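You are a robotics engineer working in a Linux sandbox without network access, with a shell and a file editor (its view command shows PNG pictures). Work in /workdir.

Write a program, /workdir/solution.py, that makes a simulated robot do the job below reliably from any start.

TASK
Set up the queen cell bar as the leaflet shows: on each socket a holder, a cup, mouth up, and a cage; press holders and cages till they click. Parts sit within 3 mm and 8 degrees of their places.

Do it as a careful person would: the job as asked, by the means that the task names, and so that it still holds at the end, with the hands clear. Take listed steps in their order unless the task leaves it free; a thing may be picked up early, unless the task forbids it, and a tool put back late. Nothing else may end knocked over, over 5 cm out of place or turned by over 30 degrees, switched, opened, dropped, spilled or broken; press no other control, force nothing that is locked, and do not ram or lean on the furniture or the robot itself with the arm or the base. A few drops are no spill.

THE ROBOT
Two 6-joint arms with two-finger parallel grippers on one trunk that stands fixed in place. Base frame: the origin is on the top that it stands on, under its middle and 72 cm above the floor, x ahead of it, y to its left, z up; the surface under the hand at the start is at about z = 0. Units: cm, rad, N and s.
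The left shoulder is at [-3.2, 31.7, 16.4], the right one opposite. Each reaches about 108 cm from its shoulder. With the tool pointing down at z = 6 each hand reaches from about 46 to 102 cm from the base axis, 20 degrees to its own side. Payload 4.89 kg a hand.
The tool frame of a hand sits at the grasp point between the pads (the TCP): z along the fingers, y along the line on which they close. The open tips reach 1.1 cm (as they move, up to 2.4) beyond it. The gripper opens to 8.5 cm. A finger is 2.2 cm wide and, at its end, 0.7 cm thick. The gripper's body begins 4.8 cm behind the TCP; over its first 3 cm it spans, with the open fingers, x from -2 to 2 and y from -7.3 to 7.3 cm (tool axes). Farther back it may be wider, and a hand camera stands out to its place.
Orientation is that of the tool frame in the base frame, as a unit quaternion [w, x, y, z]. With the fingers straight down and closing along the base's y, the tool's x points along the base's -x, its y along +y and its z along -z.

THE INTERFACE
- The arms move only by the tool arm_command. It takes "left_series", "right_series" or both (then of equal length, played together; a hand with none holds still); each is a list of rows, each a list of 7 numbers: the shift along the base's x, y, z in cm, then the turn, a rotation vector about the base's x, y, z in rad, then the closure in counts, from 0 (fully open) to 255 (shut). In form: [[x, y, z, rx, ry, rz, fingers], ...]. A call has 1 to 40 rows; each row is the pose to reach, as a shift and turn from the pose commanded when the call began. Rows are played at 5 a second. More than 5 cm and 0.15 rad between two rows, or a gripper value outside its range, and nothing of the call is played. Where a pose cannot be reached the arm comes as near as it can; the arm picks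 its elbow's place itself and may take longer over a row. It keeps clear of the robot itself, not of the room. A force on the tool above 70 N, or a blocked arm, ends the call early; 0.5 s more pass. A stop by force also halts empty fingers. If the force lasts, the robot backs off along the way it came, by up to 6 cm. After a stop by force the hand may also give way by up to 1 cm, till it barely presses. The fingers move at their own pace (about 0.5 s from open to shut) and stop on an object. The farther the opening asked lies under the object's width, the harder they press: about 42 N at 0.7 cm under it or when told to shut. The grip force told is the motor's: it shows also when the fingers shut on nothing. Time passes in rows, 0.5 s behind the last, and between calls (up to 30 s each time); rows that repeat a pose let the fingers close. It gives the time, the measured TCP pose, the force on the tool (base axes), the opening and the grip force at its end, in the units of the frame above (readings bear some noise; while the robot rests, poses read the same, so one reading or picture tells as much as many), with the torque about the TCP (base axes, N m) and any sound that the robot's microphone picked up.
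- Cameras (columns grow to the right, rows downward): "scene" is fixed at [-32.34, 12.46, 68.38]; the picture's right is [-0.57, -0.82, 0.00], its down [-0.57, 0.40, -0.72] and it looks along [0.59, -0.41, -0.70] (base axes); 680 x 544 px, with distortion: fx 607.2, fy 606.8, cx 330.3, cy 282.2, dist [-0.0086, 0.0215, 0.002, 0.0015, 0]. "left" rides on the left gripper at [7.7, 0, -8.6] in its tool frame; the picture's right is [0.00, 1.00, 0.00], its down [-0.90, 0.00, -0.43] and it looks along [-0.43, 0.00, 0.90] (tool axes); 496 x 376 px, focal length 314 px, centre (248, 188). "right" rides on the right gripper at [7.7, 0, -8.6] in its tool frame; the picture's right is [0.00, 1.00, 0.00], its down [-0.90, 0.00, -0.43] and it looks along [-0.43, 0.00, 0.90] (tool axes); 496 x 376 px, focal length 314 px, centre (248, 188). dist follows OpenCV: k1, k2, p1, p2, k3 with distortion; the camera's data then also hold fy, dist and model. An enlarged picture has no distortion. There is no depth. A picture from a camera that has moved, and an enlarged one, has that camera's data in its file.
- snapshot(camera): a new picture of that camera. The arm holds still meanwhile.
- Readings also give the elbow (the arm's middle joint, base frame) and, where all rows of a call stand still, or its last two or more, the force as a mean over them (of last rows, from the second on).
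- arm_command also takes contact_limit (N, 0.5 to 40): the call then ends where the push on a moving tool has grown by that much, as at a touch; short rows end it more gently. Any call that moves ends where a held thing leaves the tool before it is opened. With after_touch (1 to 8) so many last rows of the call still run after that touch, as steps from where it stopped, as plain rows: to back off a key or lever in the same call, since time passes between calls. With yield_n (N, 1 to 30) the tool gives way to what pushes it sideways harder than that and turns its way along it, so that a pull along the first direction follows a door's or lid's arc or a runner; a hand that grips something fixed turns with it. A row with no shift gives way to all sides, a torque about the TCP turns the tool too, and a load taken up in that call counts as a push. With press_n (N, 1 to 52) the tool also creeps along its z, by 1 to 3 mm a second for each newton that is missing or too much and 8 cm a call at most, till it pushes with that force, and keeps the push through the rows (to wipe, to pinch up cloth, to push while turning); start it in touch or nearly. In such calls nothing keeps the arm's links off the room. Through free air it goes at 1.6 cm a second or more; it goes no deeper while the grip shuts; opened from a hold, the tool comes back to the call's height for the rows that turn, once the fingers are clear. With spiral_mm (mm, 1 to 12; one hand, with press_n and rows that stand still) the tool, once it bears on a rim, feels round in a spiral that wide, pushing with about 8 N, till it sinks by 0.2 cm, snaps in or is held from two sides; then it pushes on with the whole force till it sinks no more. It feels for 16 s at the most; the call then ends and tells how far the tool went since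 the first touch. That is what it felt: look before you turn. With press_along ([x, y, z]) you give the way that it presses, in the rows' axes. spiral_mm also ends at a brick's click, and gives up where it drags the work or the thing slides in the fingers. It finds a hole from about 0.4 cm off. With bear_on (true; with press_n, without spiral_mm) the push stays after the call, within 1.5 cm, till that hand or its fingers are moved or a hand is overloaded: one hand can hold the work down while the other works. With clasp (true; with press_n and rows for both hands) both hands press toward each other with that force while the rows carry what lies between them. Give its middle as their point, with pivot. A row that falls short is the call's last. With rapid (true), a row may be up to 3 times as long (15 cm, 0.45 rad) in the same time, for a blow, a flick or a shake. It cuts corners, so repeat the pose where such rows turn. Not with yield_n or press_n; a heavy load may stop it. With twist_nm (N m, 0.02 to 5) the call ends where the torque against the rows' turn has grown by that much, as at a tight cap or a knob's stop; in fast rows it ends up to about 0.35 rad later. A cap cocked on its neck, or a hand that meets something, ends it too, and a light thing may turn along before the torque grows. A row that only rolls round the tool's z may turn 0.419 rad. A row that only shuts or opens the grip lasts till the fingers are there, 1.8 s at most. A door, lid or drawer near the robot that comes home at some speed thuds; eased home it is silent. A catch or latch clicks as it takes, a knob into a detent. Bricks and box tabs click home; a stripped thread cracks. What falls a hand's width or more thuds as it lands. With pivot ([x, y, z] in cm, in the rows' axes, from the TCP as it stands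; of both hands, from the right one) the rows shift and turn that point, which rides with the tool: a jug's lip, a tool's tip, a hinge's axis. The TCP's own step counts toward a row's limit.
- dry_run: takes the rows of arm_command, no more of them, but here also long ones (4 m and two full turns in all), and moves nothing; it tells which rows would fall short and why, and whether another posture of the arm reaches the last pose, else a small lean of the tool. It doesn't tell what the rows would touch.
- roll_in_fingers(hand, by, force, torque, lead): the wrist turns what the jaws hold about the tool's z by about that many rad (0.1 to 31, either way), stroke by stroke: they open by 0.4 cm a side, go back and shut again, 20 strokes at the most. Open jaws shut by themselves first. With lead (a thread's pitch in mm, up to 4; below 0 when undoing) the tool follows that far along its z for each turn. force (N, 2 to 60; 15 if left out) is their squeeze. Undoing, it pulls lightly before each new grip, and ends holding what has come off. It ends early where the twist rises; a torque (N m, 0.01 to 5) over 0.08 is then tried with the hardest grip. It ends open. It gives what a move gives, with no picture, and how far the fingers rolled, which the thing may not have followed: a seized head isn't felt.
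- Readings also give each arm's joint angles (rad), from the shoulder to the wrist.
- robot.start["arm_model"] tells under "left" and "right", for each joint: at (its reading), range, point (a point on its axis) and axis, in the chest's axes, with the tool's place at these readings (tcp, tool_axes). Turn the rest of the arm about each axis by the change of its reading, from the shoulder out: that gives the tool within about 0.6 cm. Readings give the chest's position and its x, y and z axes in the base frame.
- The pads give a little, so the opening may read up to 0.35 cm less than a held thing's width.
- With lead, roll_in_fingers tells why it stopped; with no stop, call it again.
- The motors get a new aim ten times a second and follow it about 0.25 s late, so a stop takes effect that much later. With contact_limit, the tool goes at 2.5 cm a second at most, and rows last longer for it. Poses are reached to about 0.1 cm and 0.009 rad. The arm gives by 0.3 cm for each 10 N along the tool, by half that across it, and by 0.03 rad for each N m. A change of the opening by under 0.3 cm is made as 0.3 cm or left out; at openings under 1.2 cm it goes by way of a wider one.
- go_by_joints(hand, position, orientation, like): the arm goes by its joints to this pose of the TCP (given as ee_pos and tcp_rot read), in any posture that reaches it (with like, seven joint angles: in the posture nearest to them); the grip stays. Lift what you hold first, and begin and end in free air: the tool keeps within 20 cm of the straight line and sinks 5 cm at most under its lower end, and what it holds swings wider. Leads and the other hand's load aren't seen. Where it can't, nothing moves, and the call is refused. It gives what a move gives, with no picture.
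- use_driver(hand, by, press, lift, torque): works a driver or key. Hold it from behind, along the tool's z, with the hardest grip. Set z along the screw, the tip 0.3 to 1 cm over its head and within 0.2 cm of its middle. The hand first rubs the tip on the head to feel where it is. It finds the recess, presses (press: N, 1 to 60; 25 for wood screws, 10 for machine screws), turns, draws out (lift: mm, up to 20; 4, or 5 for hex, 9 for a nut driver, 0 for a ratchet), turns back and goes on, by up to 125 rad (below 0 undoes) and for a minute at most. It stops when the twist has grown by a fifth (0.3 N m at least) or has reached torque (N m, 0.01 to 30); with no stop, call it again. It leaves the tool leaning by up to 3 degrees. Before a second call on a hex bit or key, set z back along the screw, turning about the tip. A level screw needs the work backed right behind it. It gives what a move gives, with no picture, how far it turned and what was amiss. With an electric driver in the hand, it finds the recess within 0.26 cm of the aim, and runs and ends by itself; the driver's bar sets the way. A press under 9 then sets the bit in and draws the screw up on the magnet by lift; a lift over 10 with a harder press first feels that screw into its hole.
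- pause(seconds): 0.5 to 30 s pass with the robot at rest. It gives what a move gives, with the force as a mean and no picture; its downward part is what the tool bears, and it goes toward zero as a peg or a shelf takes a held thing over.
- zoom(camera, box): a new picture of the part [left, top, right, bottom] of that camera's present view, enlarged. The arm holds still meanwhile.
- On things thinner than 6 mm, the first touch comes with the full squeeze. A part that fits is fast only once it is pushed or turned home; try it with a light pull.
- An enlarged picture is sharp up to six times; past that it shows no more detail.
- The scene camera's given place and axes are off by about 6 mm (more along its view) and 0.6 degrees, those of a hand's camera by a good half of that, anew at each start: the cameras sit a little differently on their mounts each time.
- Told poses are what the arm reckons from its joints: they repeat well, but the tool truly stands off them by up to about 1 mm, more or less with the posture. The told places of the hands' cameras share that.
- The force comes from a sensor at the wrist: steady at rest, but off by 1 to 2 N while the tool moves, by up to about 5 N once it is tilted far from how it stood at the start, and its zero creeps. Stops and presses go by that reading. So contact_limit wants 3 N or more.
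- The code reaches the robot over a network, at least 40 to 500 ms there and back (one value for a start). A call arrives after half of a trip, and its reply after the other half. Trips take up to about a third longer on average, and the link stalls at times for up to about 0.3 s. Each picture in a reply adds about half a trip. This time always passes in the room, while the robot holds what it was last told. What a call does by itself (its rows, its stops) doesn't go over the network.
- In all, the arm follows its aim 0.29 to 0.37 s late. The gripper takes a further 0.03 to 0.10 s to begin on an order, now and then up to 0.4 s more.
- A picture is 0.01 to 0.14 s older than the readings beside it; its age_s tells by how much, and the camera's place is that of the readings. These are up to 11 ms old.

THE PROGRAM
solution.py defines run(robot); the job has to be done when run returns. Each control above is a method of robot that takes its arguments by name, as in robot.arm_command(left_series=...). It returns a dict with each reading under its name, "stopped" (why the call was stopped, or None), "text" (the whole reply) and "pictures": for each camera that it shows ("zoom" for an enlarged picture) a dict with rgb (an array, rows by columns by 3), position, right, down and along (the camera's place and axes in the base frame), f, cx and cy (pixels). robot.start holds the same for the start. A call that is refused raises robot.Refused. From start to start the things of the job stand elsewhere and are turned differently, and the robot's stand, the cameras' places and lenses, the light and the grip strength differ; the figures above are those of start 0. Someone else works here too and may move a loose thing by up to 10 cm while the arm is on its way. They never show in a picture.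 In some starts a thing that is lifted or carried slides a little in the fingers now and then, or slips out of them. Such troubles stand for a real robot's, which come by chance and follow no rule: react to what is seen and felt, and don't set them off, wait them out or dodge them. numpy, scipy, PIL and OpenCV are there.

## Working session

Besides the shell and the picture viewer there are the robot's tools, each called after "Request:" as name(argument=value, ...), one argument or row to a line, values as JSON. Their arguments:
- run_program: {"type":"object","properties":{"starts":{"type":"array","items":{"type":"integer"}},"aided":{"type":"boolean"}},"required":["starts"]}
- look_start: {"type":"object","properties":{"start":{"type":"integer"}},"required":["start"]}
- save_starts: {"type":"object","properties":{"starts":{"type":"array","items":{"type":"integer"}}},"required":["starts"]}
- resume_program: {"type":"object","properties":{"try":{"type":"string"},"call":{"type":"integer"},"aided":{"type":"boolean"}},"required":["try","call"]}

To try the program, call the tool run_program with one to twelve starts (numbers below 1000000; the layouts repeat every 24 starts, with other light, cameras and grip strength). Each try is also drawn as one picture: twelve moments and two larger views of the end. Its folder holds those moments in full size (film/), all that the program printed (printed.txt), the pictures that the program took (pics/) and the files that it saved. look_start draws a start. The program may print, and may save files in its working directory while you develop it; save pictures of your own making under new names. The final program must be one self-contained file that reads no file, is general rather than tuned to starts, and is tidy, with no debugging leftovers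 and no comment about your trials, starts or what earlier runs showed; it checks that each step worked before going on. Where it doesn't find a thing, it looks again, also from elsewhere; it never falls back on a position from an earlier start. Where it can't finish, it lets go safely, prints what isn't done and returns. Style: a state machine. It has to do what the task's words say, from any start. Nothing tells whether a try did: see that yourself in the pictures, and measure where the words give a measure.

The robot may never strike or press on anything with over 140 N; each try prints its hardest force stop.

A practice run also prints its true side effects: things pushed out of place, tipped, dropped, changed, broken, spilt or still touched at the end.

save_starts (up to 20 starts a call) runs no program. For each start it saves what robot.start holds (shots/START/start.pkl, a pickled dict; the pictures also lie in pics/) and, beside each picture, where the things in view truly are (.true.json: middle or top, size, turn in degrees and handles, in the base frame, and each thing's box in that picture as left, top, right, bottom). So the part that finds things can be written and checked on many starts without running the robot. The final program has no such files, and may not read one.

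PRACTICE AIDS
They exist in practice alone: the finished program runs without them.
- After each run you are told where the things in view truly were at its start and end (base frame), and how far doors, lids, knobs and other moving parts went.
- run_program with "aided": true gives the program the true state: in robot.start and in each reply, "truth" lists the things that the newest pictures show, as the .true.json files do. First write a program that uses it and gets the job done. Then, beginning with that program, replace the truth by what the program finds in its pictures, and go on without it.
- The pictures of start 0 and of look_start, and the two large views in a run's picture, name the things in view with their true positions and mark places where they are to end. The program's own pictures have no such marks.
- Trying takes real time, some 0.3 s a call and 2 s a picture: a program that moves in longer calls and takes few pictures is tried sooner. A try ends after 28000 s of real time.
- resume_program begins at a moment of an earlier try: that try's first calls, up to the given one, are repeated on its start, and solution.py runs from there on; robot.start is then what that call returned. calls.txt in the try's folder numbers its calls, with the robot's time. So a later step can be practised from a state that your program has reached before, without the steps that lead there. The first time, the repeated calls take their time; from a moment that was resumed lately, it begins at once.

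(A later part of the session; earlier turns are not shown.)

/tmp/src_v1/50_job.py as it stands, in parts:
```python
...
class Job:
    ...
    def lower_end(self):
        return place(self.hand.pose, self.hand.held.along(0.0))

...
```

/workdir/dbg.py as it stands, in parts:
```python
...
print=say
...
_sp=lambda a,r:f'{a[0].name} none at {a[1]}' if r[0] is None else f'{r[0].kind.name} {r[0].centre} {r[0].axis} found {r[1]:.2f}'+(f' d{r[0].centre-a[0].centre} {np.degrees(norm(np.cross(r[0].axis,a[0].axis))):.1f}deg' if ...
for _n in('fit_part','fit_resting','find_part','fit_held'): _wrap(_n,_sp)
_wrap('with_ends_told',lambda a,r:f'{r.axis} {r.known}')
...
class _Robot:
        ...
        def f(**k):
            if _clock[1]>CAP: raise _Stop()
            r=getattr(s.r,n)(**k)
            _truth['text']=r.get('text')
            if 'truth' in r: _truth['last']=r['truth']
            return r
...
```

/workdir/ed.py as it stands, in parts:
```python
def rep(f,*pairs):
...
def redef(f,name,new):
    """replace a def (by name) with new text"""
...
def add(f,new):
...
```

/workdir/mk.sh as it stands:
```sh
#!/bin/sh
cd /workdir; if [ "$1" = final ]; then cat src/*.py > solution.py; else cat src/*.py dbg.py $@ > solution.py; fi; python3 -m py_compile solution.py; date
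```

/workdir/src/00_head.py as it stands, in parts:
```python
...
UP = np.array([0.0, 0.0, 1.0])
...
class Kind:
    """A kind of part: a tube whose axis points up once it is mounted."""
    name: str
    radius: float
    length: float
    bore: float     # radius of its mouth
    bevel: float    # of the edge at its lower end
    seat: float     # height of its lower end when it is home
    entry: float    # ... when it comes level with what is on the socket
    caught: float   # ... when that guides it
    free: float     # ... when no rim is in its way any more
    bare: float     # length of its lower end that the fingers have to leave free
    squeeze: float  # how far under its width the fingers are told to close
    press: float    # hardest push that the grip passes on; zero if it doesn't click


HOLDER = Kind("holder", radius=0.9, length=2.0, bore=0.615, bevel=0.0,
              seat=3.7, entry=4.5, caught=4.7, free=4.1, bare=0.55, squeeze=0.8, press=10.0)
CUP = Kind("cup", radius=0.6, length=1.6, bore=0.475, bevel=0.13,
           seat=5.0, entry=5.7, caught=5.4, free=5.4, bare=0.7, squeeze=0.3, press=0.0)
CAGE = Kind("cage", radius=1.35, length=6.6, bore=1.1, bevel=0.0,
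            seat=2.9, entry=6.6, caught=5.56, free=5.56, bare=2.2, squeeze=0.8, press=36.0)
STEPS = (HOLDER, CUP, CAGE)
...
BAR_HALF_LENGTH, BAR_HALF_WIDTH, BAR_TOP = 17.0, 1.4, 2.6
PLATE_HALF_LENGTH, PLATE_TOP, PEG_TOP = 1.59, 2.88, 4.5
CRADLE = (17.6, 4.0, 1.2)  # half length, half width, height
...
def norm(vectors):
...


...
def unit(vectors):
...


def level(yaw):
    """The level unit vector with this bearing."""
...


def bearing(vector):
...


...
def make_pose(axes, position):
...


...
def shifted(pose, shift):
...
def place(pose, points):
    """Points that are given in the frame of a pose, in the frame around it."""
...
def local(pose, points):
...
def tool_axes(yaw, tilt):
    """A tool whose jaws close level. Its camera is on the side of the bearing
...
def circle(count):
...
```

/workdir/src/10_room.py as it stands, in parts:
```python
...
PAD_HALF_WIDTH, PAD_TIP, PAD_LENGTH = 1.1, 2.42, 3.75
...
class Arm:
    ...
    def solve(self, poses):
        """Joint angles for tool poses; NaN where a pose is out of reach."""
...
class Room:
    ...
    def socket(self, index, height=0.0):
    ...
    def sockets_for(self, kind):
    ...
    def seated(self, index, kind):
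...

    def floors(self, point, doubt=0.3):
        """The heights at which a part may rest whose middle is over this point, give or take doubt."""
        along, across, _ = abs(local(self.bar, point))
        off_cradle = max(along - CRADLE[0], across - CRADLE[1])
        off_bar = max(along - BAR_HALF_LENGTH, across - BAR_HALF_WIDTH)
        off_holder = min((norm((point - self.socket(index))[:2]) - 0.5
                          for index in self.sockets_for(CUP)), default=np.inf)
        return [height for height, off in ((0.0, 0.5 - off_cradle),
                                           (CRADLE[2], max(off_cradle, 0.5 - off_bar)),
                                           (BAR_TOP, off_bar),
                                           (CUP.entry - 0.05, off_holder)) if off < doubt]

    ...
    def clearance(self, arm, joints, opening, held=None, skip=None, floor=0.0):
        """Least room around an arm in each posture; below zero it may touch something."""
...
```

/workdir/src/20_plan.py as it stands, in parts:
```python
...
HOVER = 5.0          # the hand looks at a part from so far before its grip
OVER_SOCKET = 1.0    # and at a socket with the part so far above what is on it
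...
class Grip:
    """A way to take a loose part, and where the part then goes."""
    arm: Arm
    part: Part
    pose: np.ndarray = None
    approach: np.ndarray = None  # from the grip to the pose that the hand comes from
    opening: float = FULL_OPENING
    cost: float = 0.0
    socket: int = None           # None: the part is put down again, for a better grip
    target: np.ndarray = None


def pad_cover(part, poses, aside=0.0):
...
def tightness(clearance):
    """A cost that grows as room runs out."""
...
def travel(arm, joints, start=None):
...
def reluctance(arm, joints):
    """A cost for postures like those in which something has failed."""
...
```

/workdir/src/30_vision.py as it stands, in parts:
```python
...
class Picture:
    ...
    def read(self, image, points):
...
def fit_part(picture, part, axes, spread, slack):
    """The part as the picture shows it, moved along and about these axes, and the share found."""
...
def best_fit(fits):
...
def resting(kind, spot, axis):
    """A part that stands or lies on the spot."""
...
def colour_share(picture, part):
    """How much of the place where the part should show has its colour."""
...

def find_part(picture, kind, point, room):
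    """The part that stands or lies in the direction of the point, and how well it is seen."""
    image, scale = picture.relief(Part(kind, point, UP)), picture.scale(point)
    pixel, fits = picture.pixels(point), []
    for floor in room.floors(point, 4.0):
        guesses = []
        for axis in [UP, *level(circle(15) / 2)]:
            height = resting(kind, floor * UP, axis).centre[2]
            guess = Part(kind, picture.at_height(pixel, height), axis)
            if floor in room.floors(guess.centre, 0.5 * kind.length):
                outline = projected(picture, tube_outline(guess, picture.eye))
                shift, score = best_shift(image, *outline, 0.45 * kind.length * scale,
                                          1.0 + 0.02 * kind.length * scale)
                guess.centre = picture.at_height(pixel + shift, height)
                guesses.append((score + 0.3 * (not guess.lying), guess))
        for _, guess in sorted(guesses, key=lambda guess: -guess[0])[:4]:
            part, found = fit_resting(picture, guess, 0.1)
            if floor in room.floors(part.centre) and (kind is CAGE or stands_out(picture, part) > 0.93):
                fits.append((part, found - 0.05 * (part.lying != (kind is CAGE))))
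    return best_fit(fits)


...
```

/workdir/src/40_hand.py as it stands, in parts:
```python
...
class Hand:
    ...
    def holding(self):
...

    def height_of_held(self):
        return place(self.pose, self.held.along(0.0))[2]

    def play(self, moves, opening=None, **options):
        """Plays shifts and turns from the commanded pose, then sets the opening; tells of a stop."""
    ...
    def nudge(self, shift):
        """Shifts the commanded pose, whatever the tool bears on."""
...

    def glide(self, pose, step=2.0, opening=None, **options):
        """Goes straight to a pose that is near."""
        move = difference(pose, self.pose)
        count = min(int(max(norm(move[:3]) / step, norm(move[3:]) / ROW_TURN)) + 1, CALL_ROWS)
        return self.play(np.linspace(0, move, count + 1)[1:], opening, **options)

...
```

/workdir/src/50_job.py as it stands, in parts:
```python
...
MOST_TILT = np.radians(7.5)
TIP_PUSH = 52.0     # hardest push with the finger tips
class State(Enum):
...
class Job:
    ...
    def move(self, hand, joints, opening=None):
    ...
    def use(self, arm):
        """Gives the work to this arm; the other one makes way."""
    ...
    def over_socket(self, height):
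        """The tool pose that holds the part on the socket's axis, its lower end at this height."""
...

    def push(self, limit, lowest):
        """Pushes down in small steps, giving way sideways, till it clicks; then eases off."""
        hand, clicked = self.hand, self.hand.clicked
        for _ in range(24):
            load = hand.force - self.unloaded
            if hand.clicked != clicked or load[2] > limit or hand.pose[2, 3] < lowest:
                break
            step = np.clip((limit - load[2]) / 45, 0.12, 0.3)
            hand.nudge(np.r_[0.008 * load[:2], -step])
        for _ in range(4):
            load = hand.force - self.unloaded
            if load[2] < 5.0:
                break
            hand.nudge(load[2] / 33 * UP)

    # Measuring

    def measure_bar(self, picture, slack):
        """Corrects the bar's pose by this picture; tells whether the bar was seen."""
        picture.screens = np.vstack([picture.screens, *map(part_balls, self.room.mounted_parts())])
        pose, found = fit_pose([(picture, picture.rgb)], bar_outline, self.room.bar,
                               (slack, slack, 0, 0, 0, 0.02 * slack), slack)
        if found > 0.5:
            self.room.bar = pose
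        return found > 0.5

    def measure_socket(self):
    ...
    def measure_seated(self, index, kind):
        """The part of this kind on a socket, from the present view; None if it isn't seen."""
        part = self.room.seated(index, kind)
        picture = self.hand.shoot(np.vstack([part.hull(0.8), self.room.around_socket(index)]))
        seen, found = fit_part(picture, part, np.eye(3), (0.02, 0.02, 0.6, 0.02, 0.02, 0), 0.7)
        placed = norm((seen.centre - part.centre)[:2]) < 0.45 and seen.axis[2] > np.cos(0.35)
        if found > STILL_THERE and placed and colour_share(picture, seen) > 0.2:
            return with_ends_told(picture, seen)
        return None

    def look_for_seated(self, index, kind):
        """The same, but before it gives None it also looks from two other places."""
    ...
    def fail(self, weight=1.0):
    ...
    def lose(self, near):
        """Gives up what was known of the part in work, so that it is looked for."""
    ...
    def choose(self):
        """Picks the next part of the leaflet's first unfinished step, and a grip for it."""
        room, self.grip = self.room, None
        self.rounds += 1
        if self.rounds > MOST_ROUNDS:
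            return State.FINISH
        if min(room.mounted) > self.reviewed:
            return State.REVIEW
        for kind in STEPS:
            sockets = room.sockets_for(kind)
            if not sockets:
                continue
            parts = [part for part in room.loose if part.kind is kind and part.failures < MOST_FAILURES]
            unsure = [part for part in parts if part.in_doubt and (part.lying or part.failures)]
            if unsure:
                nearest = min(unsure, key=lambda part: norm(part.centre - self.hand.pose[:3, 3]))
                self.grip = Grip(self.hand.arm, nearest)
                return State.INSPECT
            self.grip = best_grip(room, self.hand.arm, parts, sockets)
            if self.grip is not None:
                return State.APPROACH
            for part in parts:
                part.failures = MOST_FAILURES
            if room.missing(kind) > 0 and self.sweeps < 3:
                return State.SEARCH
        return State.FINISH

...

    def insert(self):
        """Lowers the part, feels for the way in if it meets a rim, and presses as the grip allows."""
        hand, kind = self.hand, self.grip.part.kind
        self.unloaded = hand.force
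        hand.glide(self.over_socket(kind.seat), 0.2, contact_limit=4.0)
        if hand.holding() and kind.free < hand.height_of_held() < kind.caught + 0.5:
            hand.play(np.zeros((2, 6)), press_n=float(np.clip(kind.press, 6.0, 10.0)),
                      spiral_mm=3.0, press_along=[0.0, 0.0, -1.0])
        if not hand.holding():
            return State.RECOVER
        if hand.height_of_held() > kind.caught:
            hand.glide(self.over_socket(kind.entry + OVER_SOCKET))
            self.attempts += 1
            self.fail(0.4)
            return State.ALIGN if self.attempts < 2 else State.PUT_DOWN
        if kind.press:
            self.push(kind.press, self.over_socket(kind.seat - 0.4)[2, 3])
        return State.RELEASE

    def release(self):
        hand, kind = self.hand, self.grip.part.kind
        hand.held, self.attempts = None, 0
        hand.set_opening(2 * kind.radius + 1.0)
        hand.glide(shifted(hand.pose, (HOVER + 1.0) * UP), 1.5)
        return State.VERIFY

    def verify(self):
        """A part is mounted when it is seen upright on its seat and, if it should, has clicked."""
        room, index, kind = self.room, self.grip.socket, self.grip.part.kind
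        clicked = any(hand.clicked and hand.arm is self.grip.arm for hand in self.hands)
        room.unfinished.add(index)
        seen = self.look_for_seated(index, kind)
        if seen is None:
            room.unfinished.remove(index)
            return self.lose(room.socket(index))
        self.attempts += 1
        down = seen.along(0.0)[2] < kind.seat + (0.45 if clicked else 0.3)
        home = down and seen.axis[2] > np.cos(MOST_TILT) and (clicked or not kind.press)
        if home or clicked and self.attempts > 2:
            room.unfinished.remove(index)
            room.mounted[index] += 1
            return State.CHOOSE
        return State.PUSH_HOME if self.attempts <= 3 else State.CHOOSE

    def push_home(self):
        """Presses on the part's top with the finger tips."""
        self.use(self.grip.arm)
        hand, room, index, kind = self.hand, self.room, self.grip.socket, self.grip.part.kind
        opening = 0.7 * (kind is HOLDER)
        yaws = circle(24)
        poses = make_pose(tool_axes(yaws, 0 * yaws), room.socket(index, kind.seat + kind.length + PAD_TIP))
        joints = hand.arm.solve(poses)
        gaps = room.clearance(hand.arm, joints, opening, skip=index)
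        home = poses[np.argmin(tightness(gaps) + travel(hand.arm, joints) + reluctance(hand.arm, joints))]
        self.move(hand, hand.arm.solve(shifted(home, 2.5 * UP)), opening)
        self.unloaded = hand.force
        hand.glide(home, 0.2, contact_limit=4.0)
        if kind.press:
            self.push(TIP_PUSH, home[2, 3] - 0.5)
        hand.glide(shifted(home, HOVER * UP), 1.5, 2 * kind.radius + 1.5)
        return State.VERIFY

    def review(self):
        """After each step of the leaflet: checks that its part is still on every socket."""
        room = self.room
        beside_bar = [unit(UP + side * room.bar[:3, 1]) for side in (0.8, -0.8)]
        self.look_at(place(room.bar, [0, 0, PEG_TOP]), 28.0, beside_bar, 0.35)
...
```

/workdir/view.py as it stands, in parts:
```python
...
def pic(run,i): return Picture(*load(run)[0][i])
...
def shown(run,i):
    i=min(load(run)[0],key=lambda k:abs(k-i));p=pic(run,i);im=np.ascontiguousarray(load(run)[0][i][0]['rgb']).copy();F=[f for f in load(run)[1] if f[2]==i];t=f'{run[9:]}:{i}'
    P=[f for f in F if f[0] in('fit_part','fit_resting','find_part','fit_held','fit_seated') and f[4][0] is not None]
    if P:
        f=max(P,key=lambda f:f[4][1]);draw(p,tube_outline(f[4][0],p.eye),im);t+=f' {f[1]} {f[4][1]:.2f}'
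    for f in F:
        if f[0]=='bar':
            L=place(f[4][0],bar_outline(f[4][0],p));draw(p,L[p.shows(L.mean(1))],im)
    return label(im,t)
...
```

View /workdir/v/a.png

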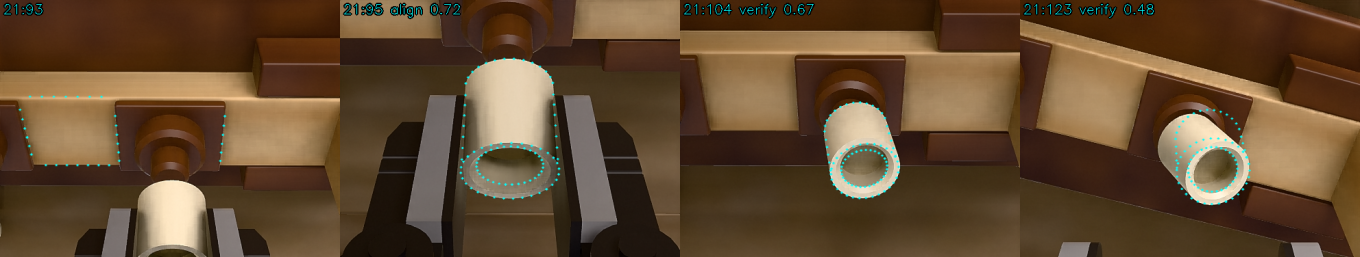

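```bash
cd /workdir && python3 - <<'E'
from ed import *
rep('00','''    free: float     # ... when no rim is in its way any more
''','',' free=4.1,','',' free=5.4,','',' free=5.56,','')
redef('10','floors','''
    def floors(self, point, doubt=0.3):
        """The heights at which a part may rest whose middle is over this point, give or take doubt."""
        along, across, _ = abs(local(self.bar, point))
        off_cradle = max(along - CRADLE[0], across - CRADLE[1])
        off_bar = max(along - BAR_HALF_LENGTH, across - BAR_HALF_WIDTH)
        tops = [(0.0, 0.5 - off_cradle), (CRADLE[2], max(off_cradle, 0.5 - off_bar)), (BAR_TOP, off_bar)]
        tops += [(kind.entry - 0.05, norm((point - self.socket(index))[:2]) - 0.5)
                 for kind in (HOLDER, CUP) for index in self.sockets_for(kind)]
        return {height for height, off in tops if off < doubt}
''')
rep('20','''    target: np.ndarray = None
''','''    target: np.ndarray = None
    pressed: bool = False        # whether the part has been pressed onto its socket
''')
rep('30','''def find_part(''','''def fit_seated(picture, part):
    """Measures a part on its socket, where it may be too high or askew."""
    upright = fit_part(picture, part, np.eye(3), (0.02, 0.02, 0.6, 0.02, 0.02, 0), 0.7)
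    if upright[1] > 0.8:
        return upright
    fits = [upright]
    for axis in [unit(UP + 0.27 * side) for side in level(circle(8))]:
        guess = replace(part, centre=part.along(0.3) + part.kind.length / 2 * axis, axis=axis)
        seen, found = fit_part(picture, guess, np.eye(3), (0.05, 0.05, 0.3, 0.1, 0.1, 0), 0.5)
        fits.append((seen, found - 0.15))
    return best_fit(fits)


def find_part(''')
rep('40','''    def height_of_held(self):
        return place(self.pose, self.held.along(0.0))[2]
''','''    def lower_end(self):
        return place(self.pose, self.held.along(0.0))
''','''    def glide(self''','''    def descend(self, depth):
        """Goes straight down, slowly, till the tool touches something."""
        depths = np.linspace(0, depth, int(depth / 0.2) + 2)[1:]
        return self.play(np.outer(depths, (0, 0, -1, 0, 0, 0)), contact_limit=4.0)

    def glide(self''')
redef('50','push','''
    def push(self, limit, lowest):
        """Pushes straight down in small steps till it clicks, then eases off."""
        hand, clicked, start = self.hand, self.hand.clicked, self.hand.pose
        self.grip.pressed = True
        for _ in range(24):
            load = hand.force - self.unloaded
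            if hand.clicked != clicked or load[2] > limit or hand.pose[2, 3] < lowest:
                break
            aside = 0.008 * load[:2] - 0.7 * (hand.pose - start)[:2, 3]
            step = np.clip((limit - load[2]) / 45, 0.12, 0.3)
            hand.nudge(np.r_[aside * (norm(aside) > 0.04), -step])
        for _ in range(4):
            load = hand.force - self.unloaded
            if load[2] < 2.5:
                break
            hand.nudge(load[2] / 28 * UP)
''')
redef('50','insert','''
    def insert(self):
        """Lowers the part, feels for the way in if it meets a rim, and presses as the grip allows."""
        hand, kind = self.hand, self.grip.part.kind
        for _ in range(8):
            miss = (self.room.socket(self.grip.socket) - hand.lower_end()) * (1, 1, 0)
            if norm(miss) < (0.035 if kind is HOLDER else 0.06):
                break
            hand.nudge(0.6 * miss)
        self.unloaded = hand.force
        if hand.holding():
            hand.descend(hand.lower_end()[2] - kind.seat)
        if hand.holding() and kind.caught < hand.lower_end()[2] < kind.caught + 0.5:
            hand.play(np.zeros((2, 6)), press_n=6.0, spiral_mm=3.0, press_along=[0.0, 0.0, -1.0])
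        if not hand.holding():
            return State.RECOVER
        if hand.lower_end()[2] > kind.caught:
            hand.glide(self.over_socket(kind.entry + OVER_SOCKET))
            self.attempts += 1
            self.fail(0.4)
            return State.ALIGN if self.attempts < 2 else State.PUT_DOWN
        if kind.press:
            self.push(kind.press, self.over_socket(kind.seat - 0.4)[2, 3])
        return State.RELEASE
''')
redef('50','verify','''
    def verify(self):
        """A part is mounted when it is seen upright on its seat and, if it should, has clicked."""
        room, grip, index, kind = self.room, self.grip, self.grip.socket, self.grip.part.kind
        clicked = any(hand.clicked and hand.arm is grip.arm for hand in self.hands)
        room.unfinished.add(index)
        seen = self.look_for_seated(index, kind)
        room.unfinished.remove(index)
        if seen is None:
            return self.lose(room.socket(index))
        self.attempts += 1
        offset, grip.part.axis = seen.centre - room.seated(index, kind).centre, seen.axis
        down, overturned = offset[2] < (0.45 if clicked else 0.3), seen.axis[2] < 0
        home = down and seen.axis[2] > np.cos(MOST_TILT) and (clicked or not kind.press)
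        if home or clicked and self.attempts > 2:
            room.mounted[index] += 1
        elif overturned and down or not grip.pressed and (overturned or norm(offset[:2]) > 0.35):
            spot = np.r_[seen.centre[:2], kind.seat if down else kind.entry]
            room.loose.append(replace(resting(kind, spot, seen.axis), failures=grip.part.failures + 1))
        else:
            room.unfinished.add(index)
            return State.PUSH_HOME if self.attempts <= 4 else State.CHOOSE
        return State.CHOOSE
''')
redef('50','push_home','''
    def push_home(self):
        """Sets the finger tips on the part's top, draws it upright, and presses."""
        self.use(self.grip.arm)
        hand, room, index, kind = self.hand, self.room, self.grip.socket, self.grip.part.kind
        opening = 0.7 * (kind is HOLDER)
        yaws = circle(24)
        poses = make_pose(tool_axes(yaws, 0 * yaws), room.socket(index, kind.seat + kind.length + PAD_TIP))
        joints = hand.arm.solve(poses)
        gaps = room.clearance(hand.arm, joints, opening, skip=index)
        home = poses[np.argmin(tightness(gaps) + travel(hand.arm, joints) + reluctance(hand.arm, joints))]
        askew = 1.6 * self.grip.part.axis * (1, 1, 0) * (0 < self.grip.part.axis[2] < np.cos(0.06))
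        self.move(hand, hand.arm.solve(shifted(home, 2.5 * UP + askew)), opening)
        self.unloaded = hand.force
        hand.descend(2.5)
        if askew.any():
            hand.nudge(-askew)
        if kind.press:
            self.push(TIP_PUSH, home[2, 3] - 0.5)
        hand.glide(shifted(home, HOVER * UP), 1.5, 2 * kind.radius + 1.5)
        return State.VERIFY
''')
rep('50','''        seen, found = fit_part(picture, part, np.eye(3), (0.02, 0.02, 0.6, 0.02, 0.02, 0), 0.7)
        placed = norm((seen.centre - part.centre)[:2]) < 0.45 and seen.axis[2] > np.cos(0.35)
''','''        seen, found = fit_seated(picture, part)
        placed = norm((seen.centre - part.centre)[:2]) < 0.7 and seen.axis[2] > np.cos(0.5)
''','''        if found > 0.5:
            self.room.bar = pose
        return found > 0.5
''','''        if found > 0.5:  # the more level the view, the less it tells about the bar's distance
            ahead, doubt = level(bearing(picture.pose[:3, 2])), max(1 - (picture.pose[2, 2] / 0.8) ** 2, 0)
            self.room.bar = shifted(pose, doubt * ((self.room.bar - pose)[:3, 3] @ ahead) * ahead)
        return found > 0.5
''','''            unsure = [part''','''            parts = [part for part in parts if part.centre[2] > PEG_TOP] or parts
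            unsure = [part''')
s=open('dbg.py').read().replace("'find_part','fit_held')","'find_part','fit_held','fit_seated')");open('dbg.py','w').write(s)
E
cat > ex/s1.py <<'E'
exec(open('/workdir/view.py').read().split("if __name")[0])
import time
n=0
for run in sorted(sum([glob.glob(f'runs/{p}_*/dbg.pkl') for p in sys.argv[1:]],[])):
    run=run.split('/')[1];pics,fits=load(run)
    for k,(nm,st,i,a,r) in enumerate(fits):
        if nm in('fit_part','fit_seated') and st in('verify','review'):
            t=next(f[3][0] for f in fits[k+1:k+3] if f[0]=='seat');n+=1
            near=t and norm(t['centre']-a[0].centre)<1.5
            if r[1]>.8 and not (near and t['tilt']>4): continue
            p=pic(run,i);s,f=fit_seated(p,a[0]);tl=np.degrees(np.arccos(s.axis[2]))
            if near and t['tilt']<4 and tl<4 and f>.55: continue
            if not near and f<.5: continue
            print(run[:3],run[9:],i,a[0].kind.name,f'{r[1]:.2f}>{f:.2f} {tl:.0f}deg',(s.centre-a[0].centre).round(2),f'c{colour_share(p,s):.1f} true',near and ((t['centre']-a[0].centre).round(1).tolist(),t['tilt']))
print(n)
E
export OMP_NUM_THREADS=1; python3 ex/s1.py 015 016 018
```

```text
015 10 240 holder 0.62>0.62 5deg [-0.19  0.04 -1.59] c0.0 true False
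015 12 258 holder 0.57>0.84 21deg [-0.46 -0.35  0.74] c0.8 true ([-0.4, -0.3, 0.7], 21)
015 12 277 holder 0.56>0.77 13deg [-0.56 -0.06  0.6 ] c0.6 true ([-0.3, 0.0, 0.3], 20)
015 12 308 cup 0.65>0.65 3deg [-0.05 -0.   -0.89] c0.0 true False
015 12 311 cup 0.61>0.61 3deg [ 0.   -0.02 -0.92] c0.0 true False
015 12 314 cup 0.48>0.56 3deg [-0.14 -0.16 -0.65] c0.0 true False
015 12 353 cup 0.43>0.44 15deg [-0.    0.15 -0.06] c0.9 true ([0.1, 0.2, 0.2], 56)
015 12 356 cup 0.36>0.41 16deg [0.04 0.04 0.05] c0.9 true ([0.2, 0.0, 0.2], 56)
015 12 359 cup 0.43>0.43 1deg [-0.    0.12 -1.09] c0.5 true ([0.2, 0.1, 0.2], 56)
015 12 759 cup 0.52>0.72 26deg [0.15 0.11 0.32] c0.6 true ([-0.2, 0.1, 0.1], 171)
015 12 762 cup 0.53>0.53 2deg [-0.35 -0.    0.23] c0.8 true ([-0.4, -0.0, 0.1], 171)
015 12 765 cup 0.39>0.45 13deg [-0.32 -0.02  0.26] c0.8 true ([-0.4, 0.0, 0.1], 171)
015 22 77 holder 0.73>0.73 1deg [-0.01  0.02 -1.79] c0.0 true False
015 22 609 cup 0.55>0.55 4deg [-0.01  0.08  0.64] c0.0 true False
015 22 715 cup 0.62>0.62 4deg [ 0.    0.02 -0.73] c0.0 true False
015 22 718 cup 0.55>0.55 5deg [-0.01  0.03  0.46] c0.2 true False
015 22 722 cup 0.67>0.67 4deg [ 0.02  0.05 -0.84] c0.0 true False
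015 22 725 cup 0.59>0.59 5deg [-0.01  0.02  0.47] c0.2 true False
015 22 729 cup 0.60>0.60 3deg [ 0.03  0.04 -0.83] c0.0 true False
015 22 732 cup 0.60>0.60 3deg [-0.02  0.02  0.45] c0.2 true False
015 4 99 holder 0.99>0.99 6deg [ 0.12 -0.02  1.01] c1.0 true ([0.1, -0.1, 0.8], 6)
015 4 302 cup 0.46>0.47 1deg [-0.01  0.07  0.06] c0.5 true ([-0.1, -0.1, 0.0], 179)
015 4 305 cup 0.63>0.63 1deg [-0.01  0.07 -0.01] c0.8 true ([-0.1, 0.0, 0.0], 179)
015 4 405 cup 0.44>0.54 17deg [-0.73  0.01  0.37] c0.0 true False
015 4 1092 cup 0.61>0.62 21deg [-0.01 -0.41  0.05] c0.0 true False
015 4 1261 cup 0.43>0.67 21deg [ 0.1  -0.29  0.13] c0.0 true False
015 7 41 holder 0.57>0.57 1deg [-0.38 -0.17 -0.88] c0.0 true False
015 7 68 holder 0.54>0.54 2deg [ 0.    0.03 -1.77] c0.0 true False
015 7 632 cup 0.50>0.58 11deg [-0.21  0.07 -0.69] c0.0 true False
015 7 635 cup 0.61>0.61 2deg [-0.    0.   -0.93] c0.0 true False
015 7 806 cup 0.52>0.52 1deg [-0.    0.3  -0.46] c0.0 true False
015 7 809 cup 0.51>0.51 0deg [-0.    0.3  -0.52] c0.0 true False
016 10 131 holder 0.96>0.96 7deg [0.04 0.12 0.72] c1.0 true ([-0.0, 0.0, 0.5], 7)
016 10 232 cup 0.61>0.61 4deg [-0.03  0.   -0.66] c0.0 true False
016 10 806 cup 0.69>0.69 7deg [-0.   -0.03  0.46] c0.6 true ([0.2, -0.1, 0.1], 0)
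016 21 104 holder 0.67>0.85 10deg [-0.31  0.09  0.93] c1.0 true ([-0.1, 0.2, 0.8], 10)
016 21 123 holder 0.48>0.82 22deg [-0.32  0.16  0.46] c1.0 true ([-0.2, 0.3, 0.3], 22)
016 21 126 holder 0.40>0.85 22deg [-0.33  0.14  0.45] c1.0 true ([-0.2, 0.2, 0.3], 22)
016 21 129 holder 0.52>0.84 22deg [-0.31  0.16  0.43] c1.0 true ([-0.1, 0.3, 0.3], 22)
016 23 74 holder 1.00>1.00 6deg [ 0.11 -0.4   1.05] c0.9 true ([0.1, -0.4, 0.8], 6)
016 23 92 holder 0.39>0.84 19deg [-0.16 -0.27  0.38] c1.0 true ([-0.1, -0.3, 0.2], 19)
016 23 95 holder 0.33>0.84 19deg [-0.15 -0.34  0.49] c0.8 true ([-0.0, -0.2, 0.2], 19)
016 23 98 holder 0.42>0.84 19deg [-0.06 -0.33  0.43] c0.8 true ([0.0, -0.2, 0.2], 19)
016 4 291 holder 0.66>0.72 11deg [-0.02  0.01  0.98] c0.9 true ([-0.2, -0.1, 0.8], 9)
016 7 151 holder 0.26>0.26 1deg [ 0.   -0.29 -1.01] c0.6 true ([-0.3, -1.0, 0.4], 57)
016 7 219 holder 0.62>0.62 1deg [0.09 0.   0.24] c1.0 true None
016 7 246 holder 0.62>0.62 0deg [ 0.17 -0.04  0.32] c0.9 true ([0.1, -0.2, 0.1], 180)
016 7 261 holder 0.61>0.61 1deg [0.02 0.01 0.08] c1.0 true ([-0.0, -0.1, 0.1], 180)
016 7 276 holder 0.62>0.62 0deg [0.   0.09 0.24] c0.9 true None
016 7 371 cup 0.71>0.71 4deg [-0.01 -0.06 -0.56] c0.0 true False
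018 27 119 holder 0.99>0.99 9deg [-0.03 -0.01  0.51] c0.9 true ([-0.1, -0.2, 0.3], 9)
018 27 128 holder 0.99>0.99 4deg [-0.01 -0.04  0.29] c0.9 true ([-0.0, -0.2, 0.1], 5)
018 30 118 holder 0.94>0.94 5deg [0.01 0.02 0.68] c0.8 true ([0.1, -0.0, 0.5], 6)
018 30 148 holder 0.47>0.83 16deg [ 0.26 -0.06  0.61] c0.9 true ([0.3, -0.1, 0.4], 16)
018 30 151 holder 0.78>0.78 13deg [ 0.01 -0.03  0.75] c0.8 true ([0.3, -0.1, 0.4], 16)
018 30 167 holder 0.51>0.76 12deg [ 0.1  -0.09  0.43] c0.8 true ([0.2, -0.1, 0.3], 12)
018 30 170 holder 0.99>0.99 12deg [ 0.   -0.06  0.56] c0.8 true ([0.1, -0.1, 0.3], 12)
018 31 96 holder 0.62>0.62 0deg [ 0.01 -0.1  -1.87] c0.1 true ([1.1, -0.5, 0.3], 65)
018 31 202 holder 0.69>0.85 12deg [-0.36  0.09  0.93] c0.8 true ([-0.3, 0.0, 0.8], 12)
018 45 60 holder 0.98>0.98 6deg [0.07 0.02 0.31] c0.9 true ([0.2, 0.0, 0.1], 7)
018 45 145 holder 0.52>0.52 5deg [-0.19  0.01 -1.65] c0.0 true False
018 45 227 holder 0.52>0.52 1deg [ 0.   -0.   -1.56] c0.0 true False
018 45 262 holder 0.54>0.84 18deg [0.12 0.15 0.51] c0.8 true ([0.2, 0.2, 0.4], 18)
018 45 265 holder 0.59>0.83 18deg [0.14 0.16 0.61] c0.9 true ([0.2, 0.1, 0.4], 18)
018 45 276 holder 1.00>1.00 4deg [0.   0.01 0.22] c0.8 true ([0.1, 0.0, 0.1], 5)
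018 45 309 holder 0.56>0.76 16deg [-0.05 -0.02  0.6 ] c0.9 true ([-0.2, -0.1, 0.4], 13)
353
```

```bash
cd /workdir && cat > ex/s2.py <<'E'
exec(open('/workdir/view.py').read().split("if __name")[0])
import collections
C=collections.defaultdict(list)
for run in sorted(sum([glob.glob(f'runs/{p}_*/dbg.pkl') for p in sys.argv[1:]],[])):
    run=run.split('/')[1];pics,fits=load(run)
    for k,(nm,st,i,a,r) in enumerate(fits):
        if nm in('fit_part','fit_seated') and st in('verify','review'):
            t=next(f[3][0] for f in fits[k+1:k+3] if f[0]=='seat')
            if t: C[a[0].kind.name,bool(norm(t['centre']-a[0].centre)<1.)].append((colour_share(pic(run,i),r[0]),r[1],(r[0].centre-t['centre'])[2],np.degrees(np.arccos(r[0].axis[2]))-min(t['tilt'],180-t['tilt'])))
for k in sorted(C): print(k,len(C[k]),np.percentile(C[k],[0,2,10,50,90,98,100],0).T.round(2)[:4 if k[1] else 2].tolist())
E
export OMP_NUM_THREADS=1; python3 ex/s2.py 013 014 015 016
```

```text
('cage', False) 12 [[0.0, 0.0, 0.0, 0.0, 0.04, 0.05, 0.05], [0.0, 0.0, 0.0, 0.13, 0.22, 0.25, 0.26]]
('cage', True) 73 [[0.75, 0.79, 0.83, 0.92, 0.95, 0.99, 0.99], [0.6, 0.77, 0.81, 0.98, 1.0, 1.0, 1.0], [-0.36, -0.04, -0.03, 0.02, 0.08, 0.11, 0.11], [0.05, 0.1, 0.2, 0.71, 1.23, 1.77, 1.82]]
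('cup', False) 33 [[0.0, 0.0, 0.0, 0.0, 0.2, 0.26, 0.29], [0.15, 0.17, 0.23, 0.48, 0.62, 0.69, 0.71]]
('cup', True) 98 [[0.49, 0.5, 0.52, 0.7, 0.84, 0.91, 0.95], [0.36, 0.42, 0.76, 0.85, 0.9, 0.94, 0.99], [-1.31, -0.52, -0.11, 0.04, 0.14, 0.3, 0.42], [-55.25, -54.17, -0.53, 0.43, 1.7, 3.74, 7.14]]
('holder', False) 21 [[0.0, 0.0, 0.0, 0.0, 0.08, 0.4, 0.62], [0.2, 0.22, 0.26, 0.43, 0.57, 0.69, 0.73]]
('holder', True) 187 [[0.41, 0.67, 0.78, 0.89, 0.98, 0.99, 0.99], [0.33, 0.46, 0.81, 0.98, 1.0, 1.0, 1.0], [-0.83, -0.13, 0.01, 0.14, 0.23, 0.31, 0.63], [-21.31, -18.74, -0.53, 0.2, 0.57, 0.77, 0.87]]
```

```bash
cd /workdir && python3 - <<'E'
from ed import *
rep('50','colour_share(picture, seen) > 0.2:','colour_share(picture, seen) > 0.35:')
E
./mk.sh
```

```text
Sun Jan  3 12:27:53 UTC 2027
```

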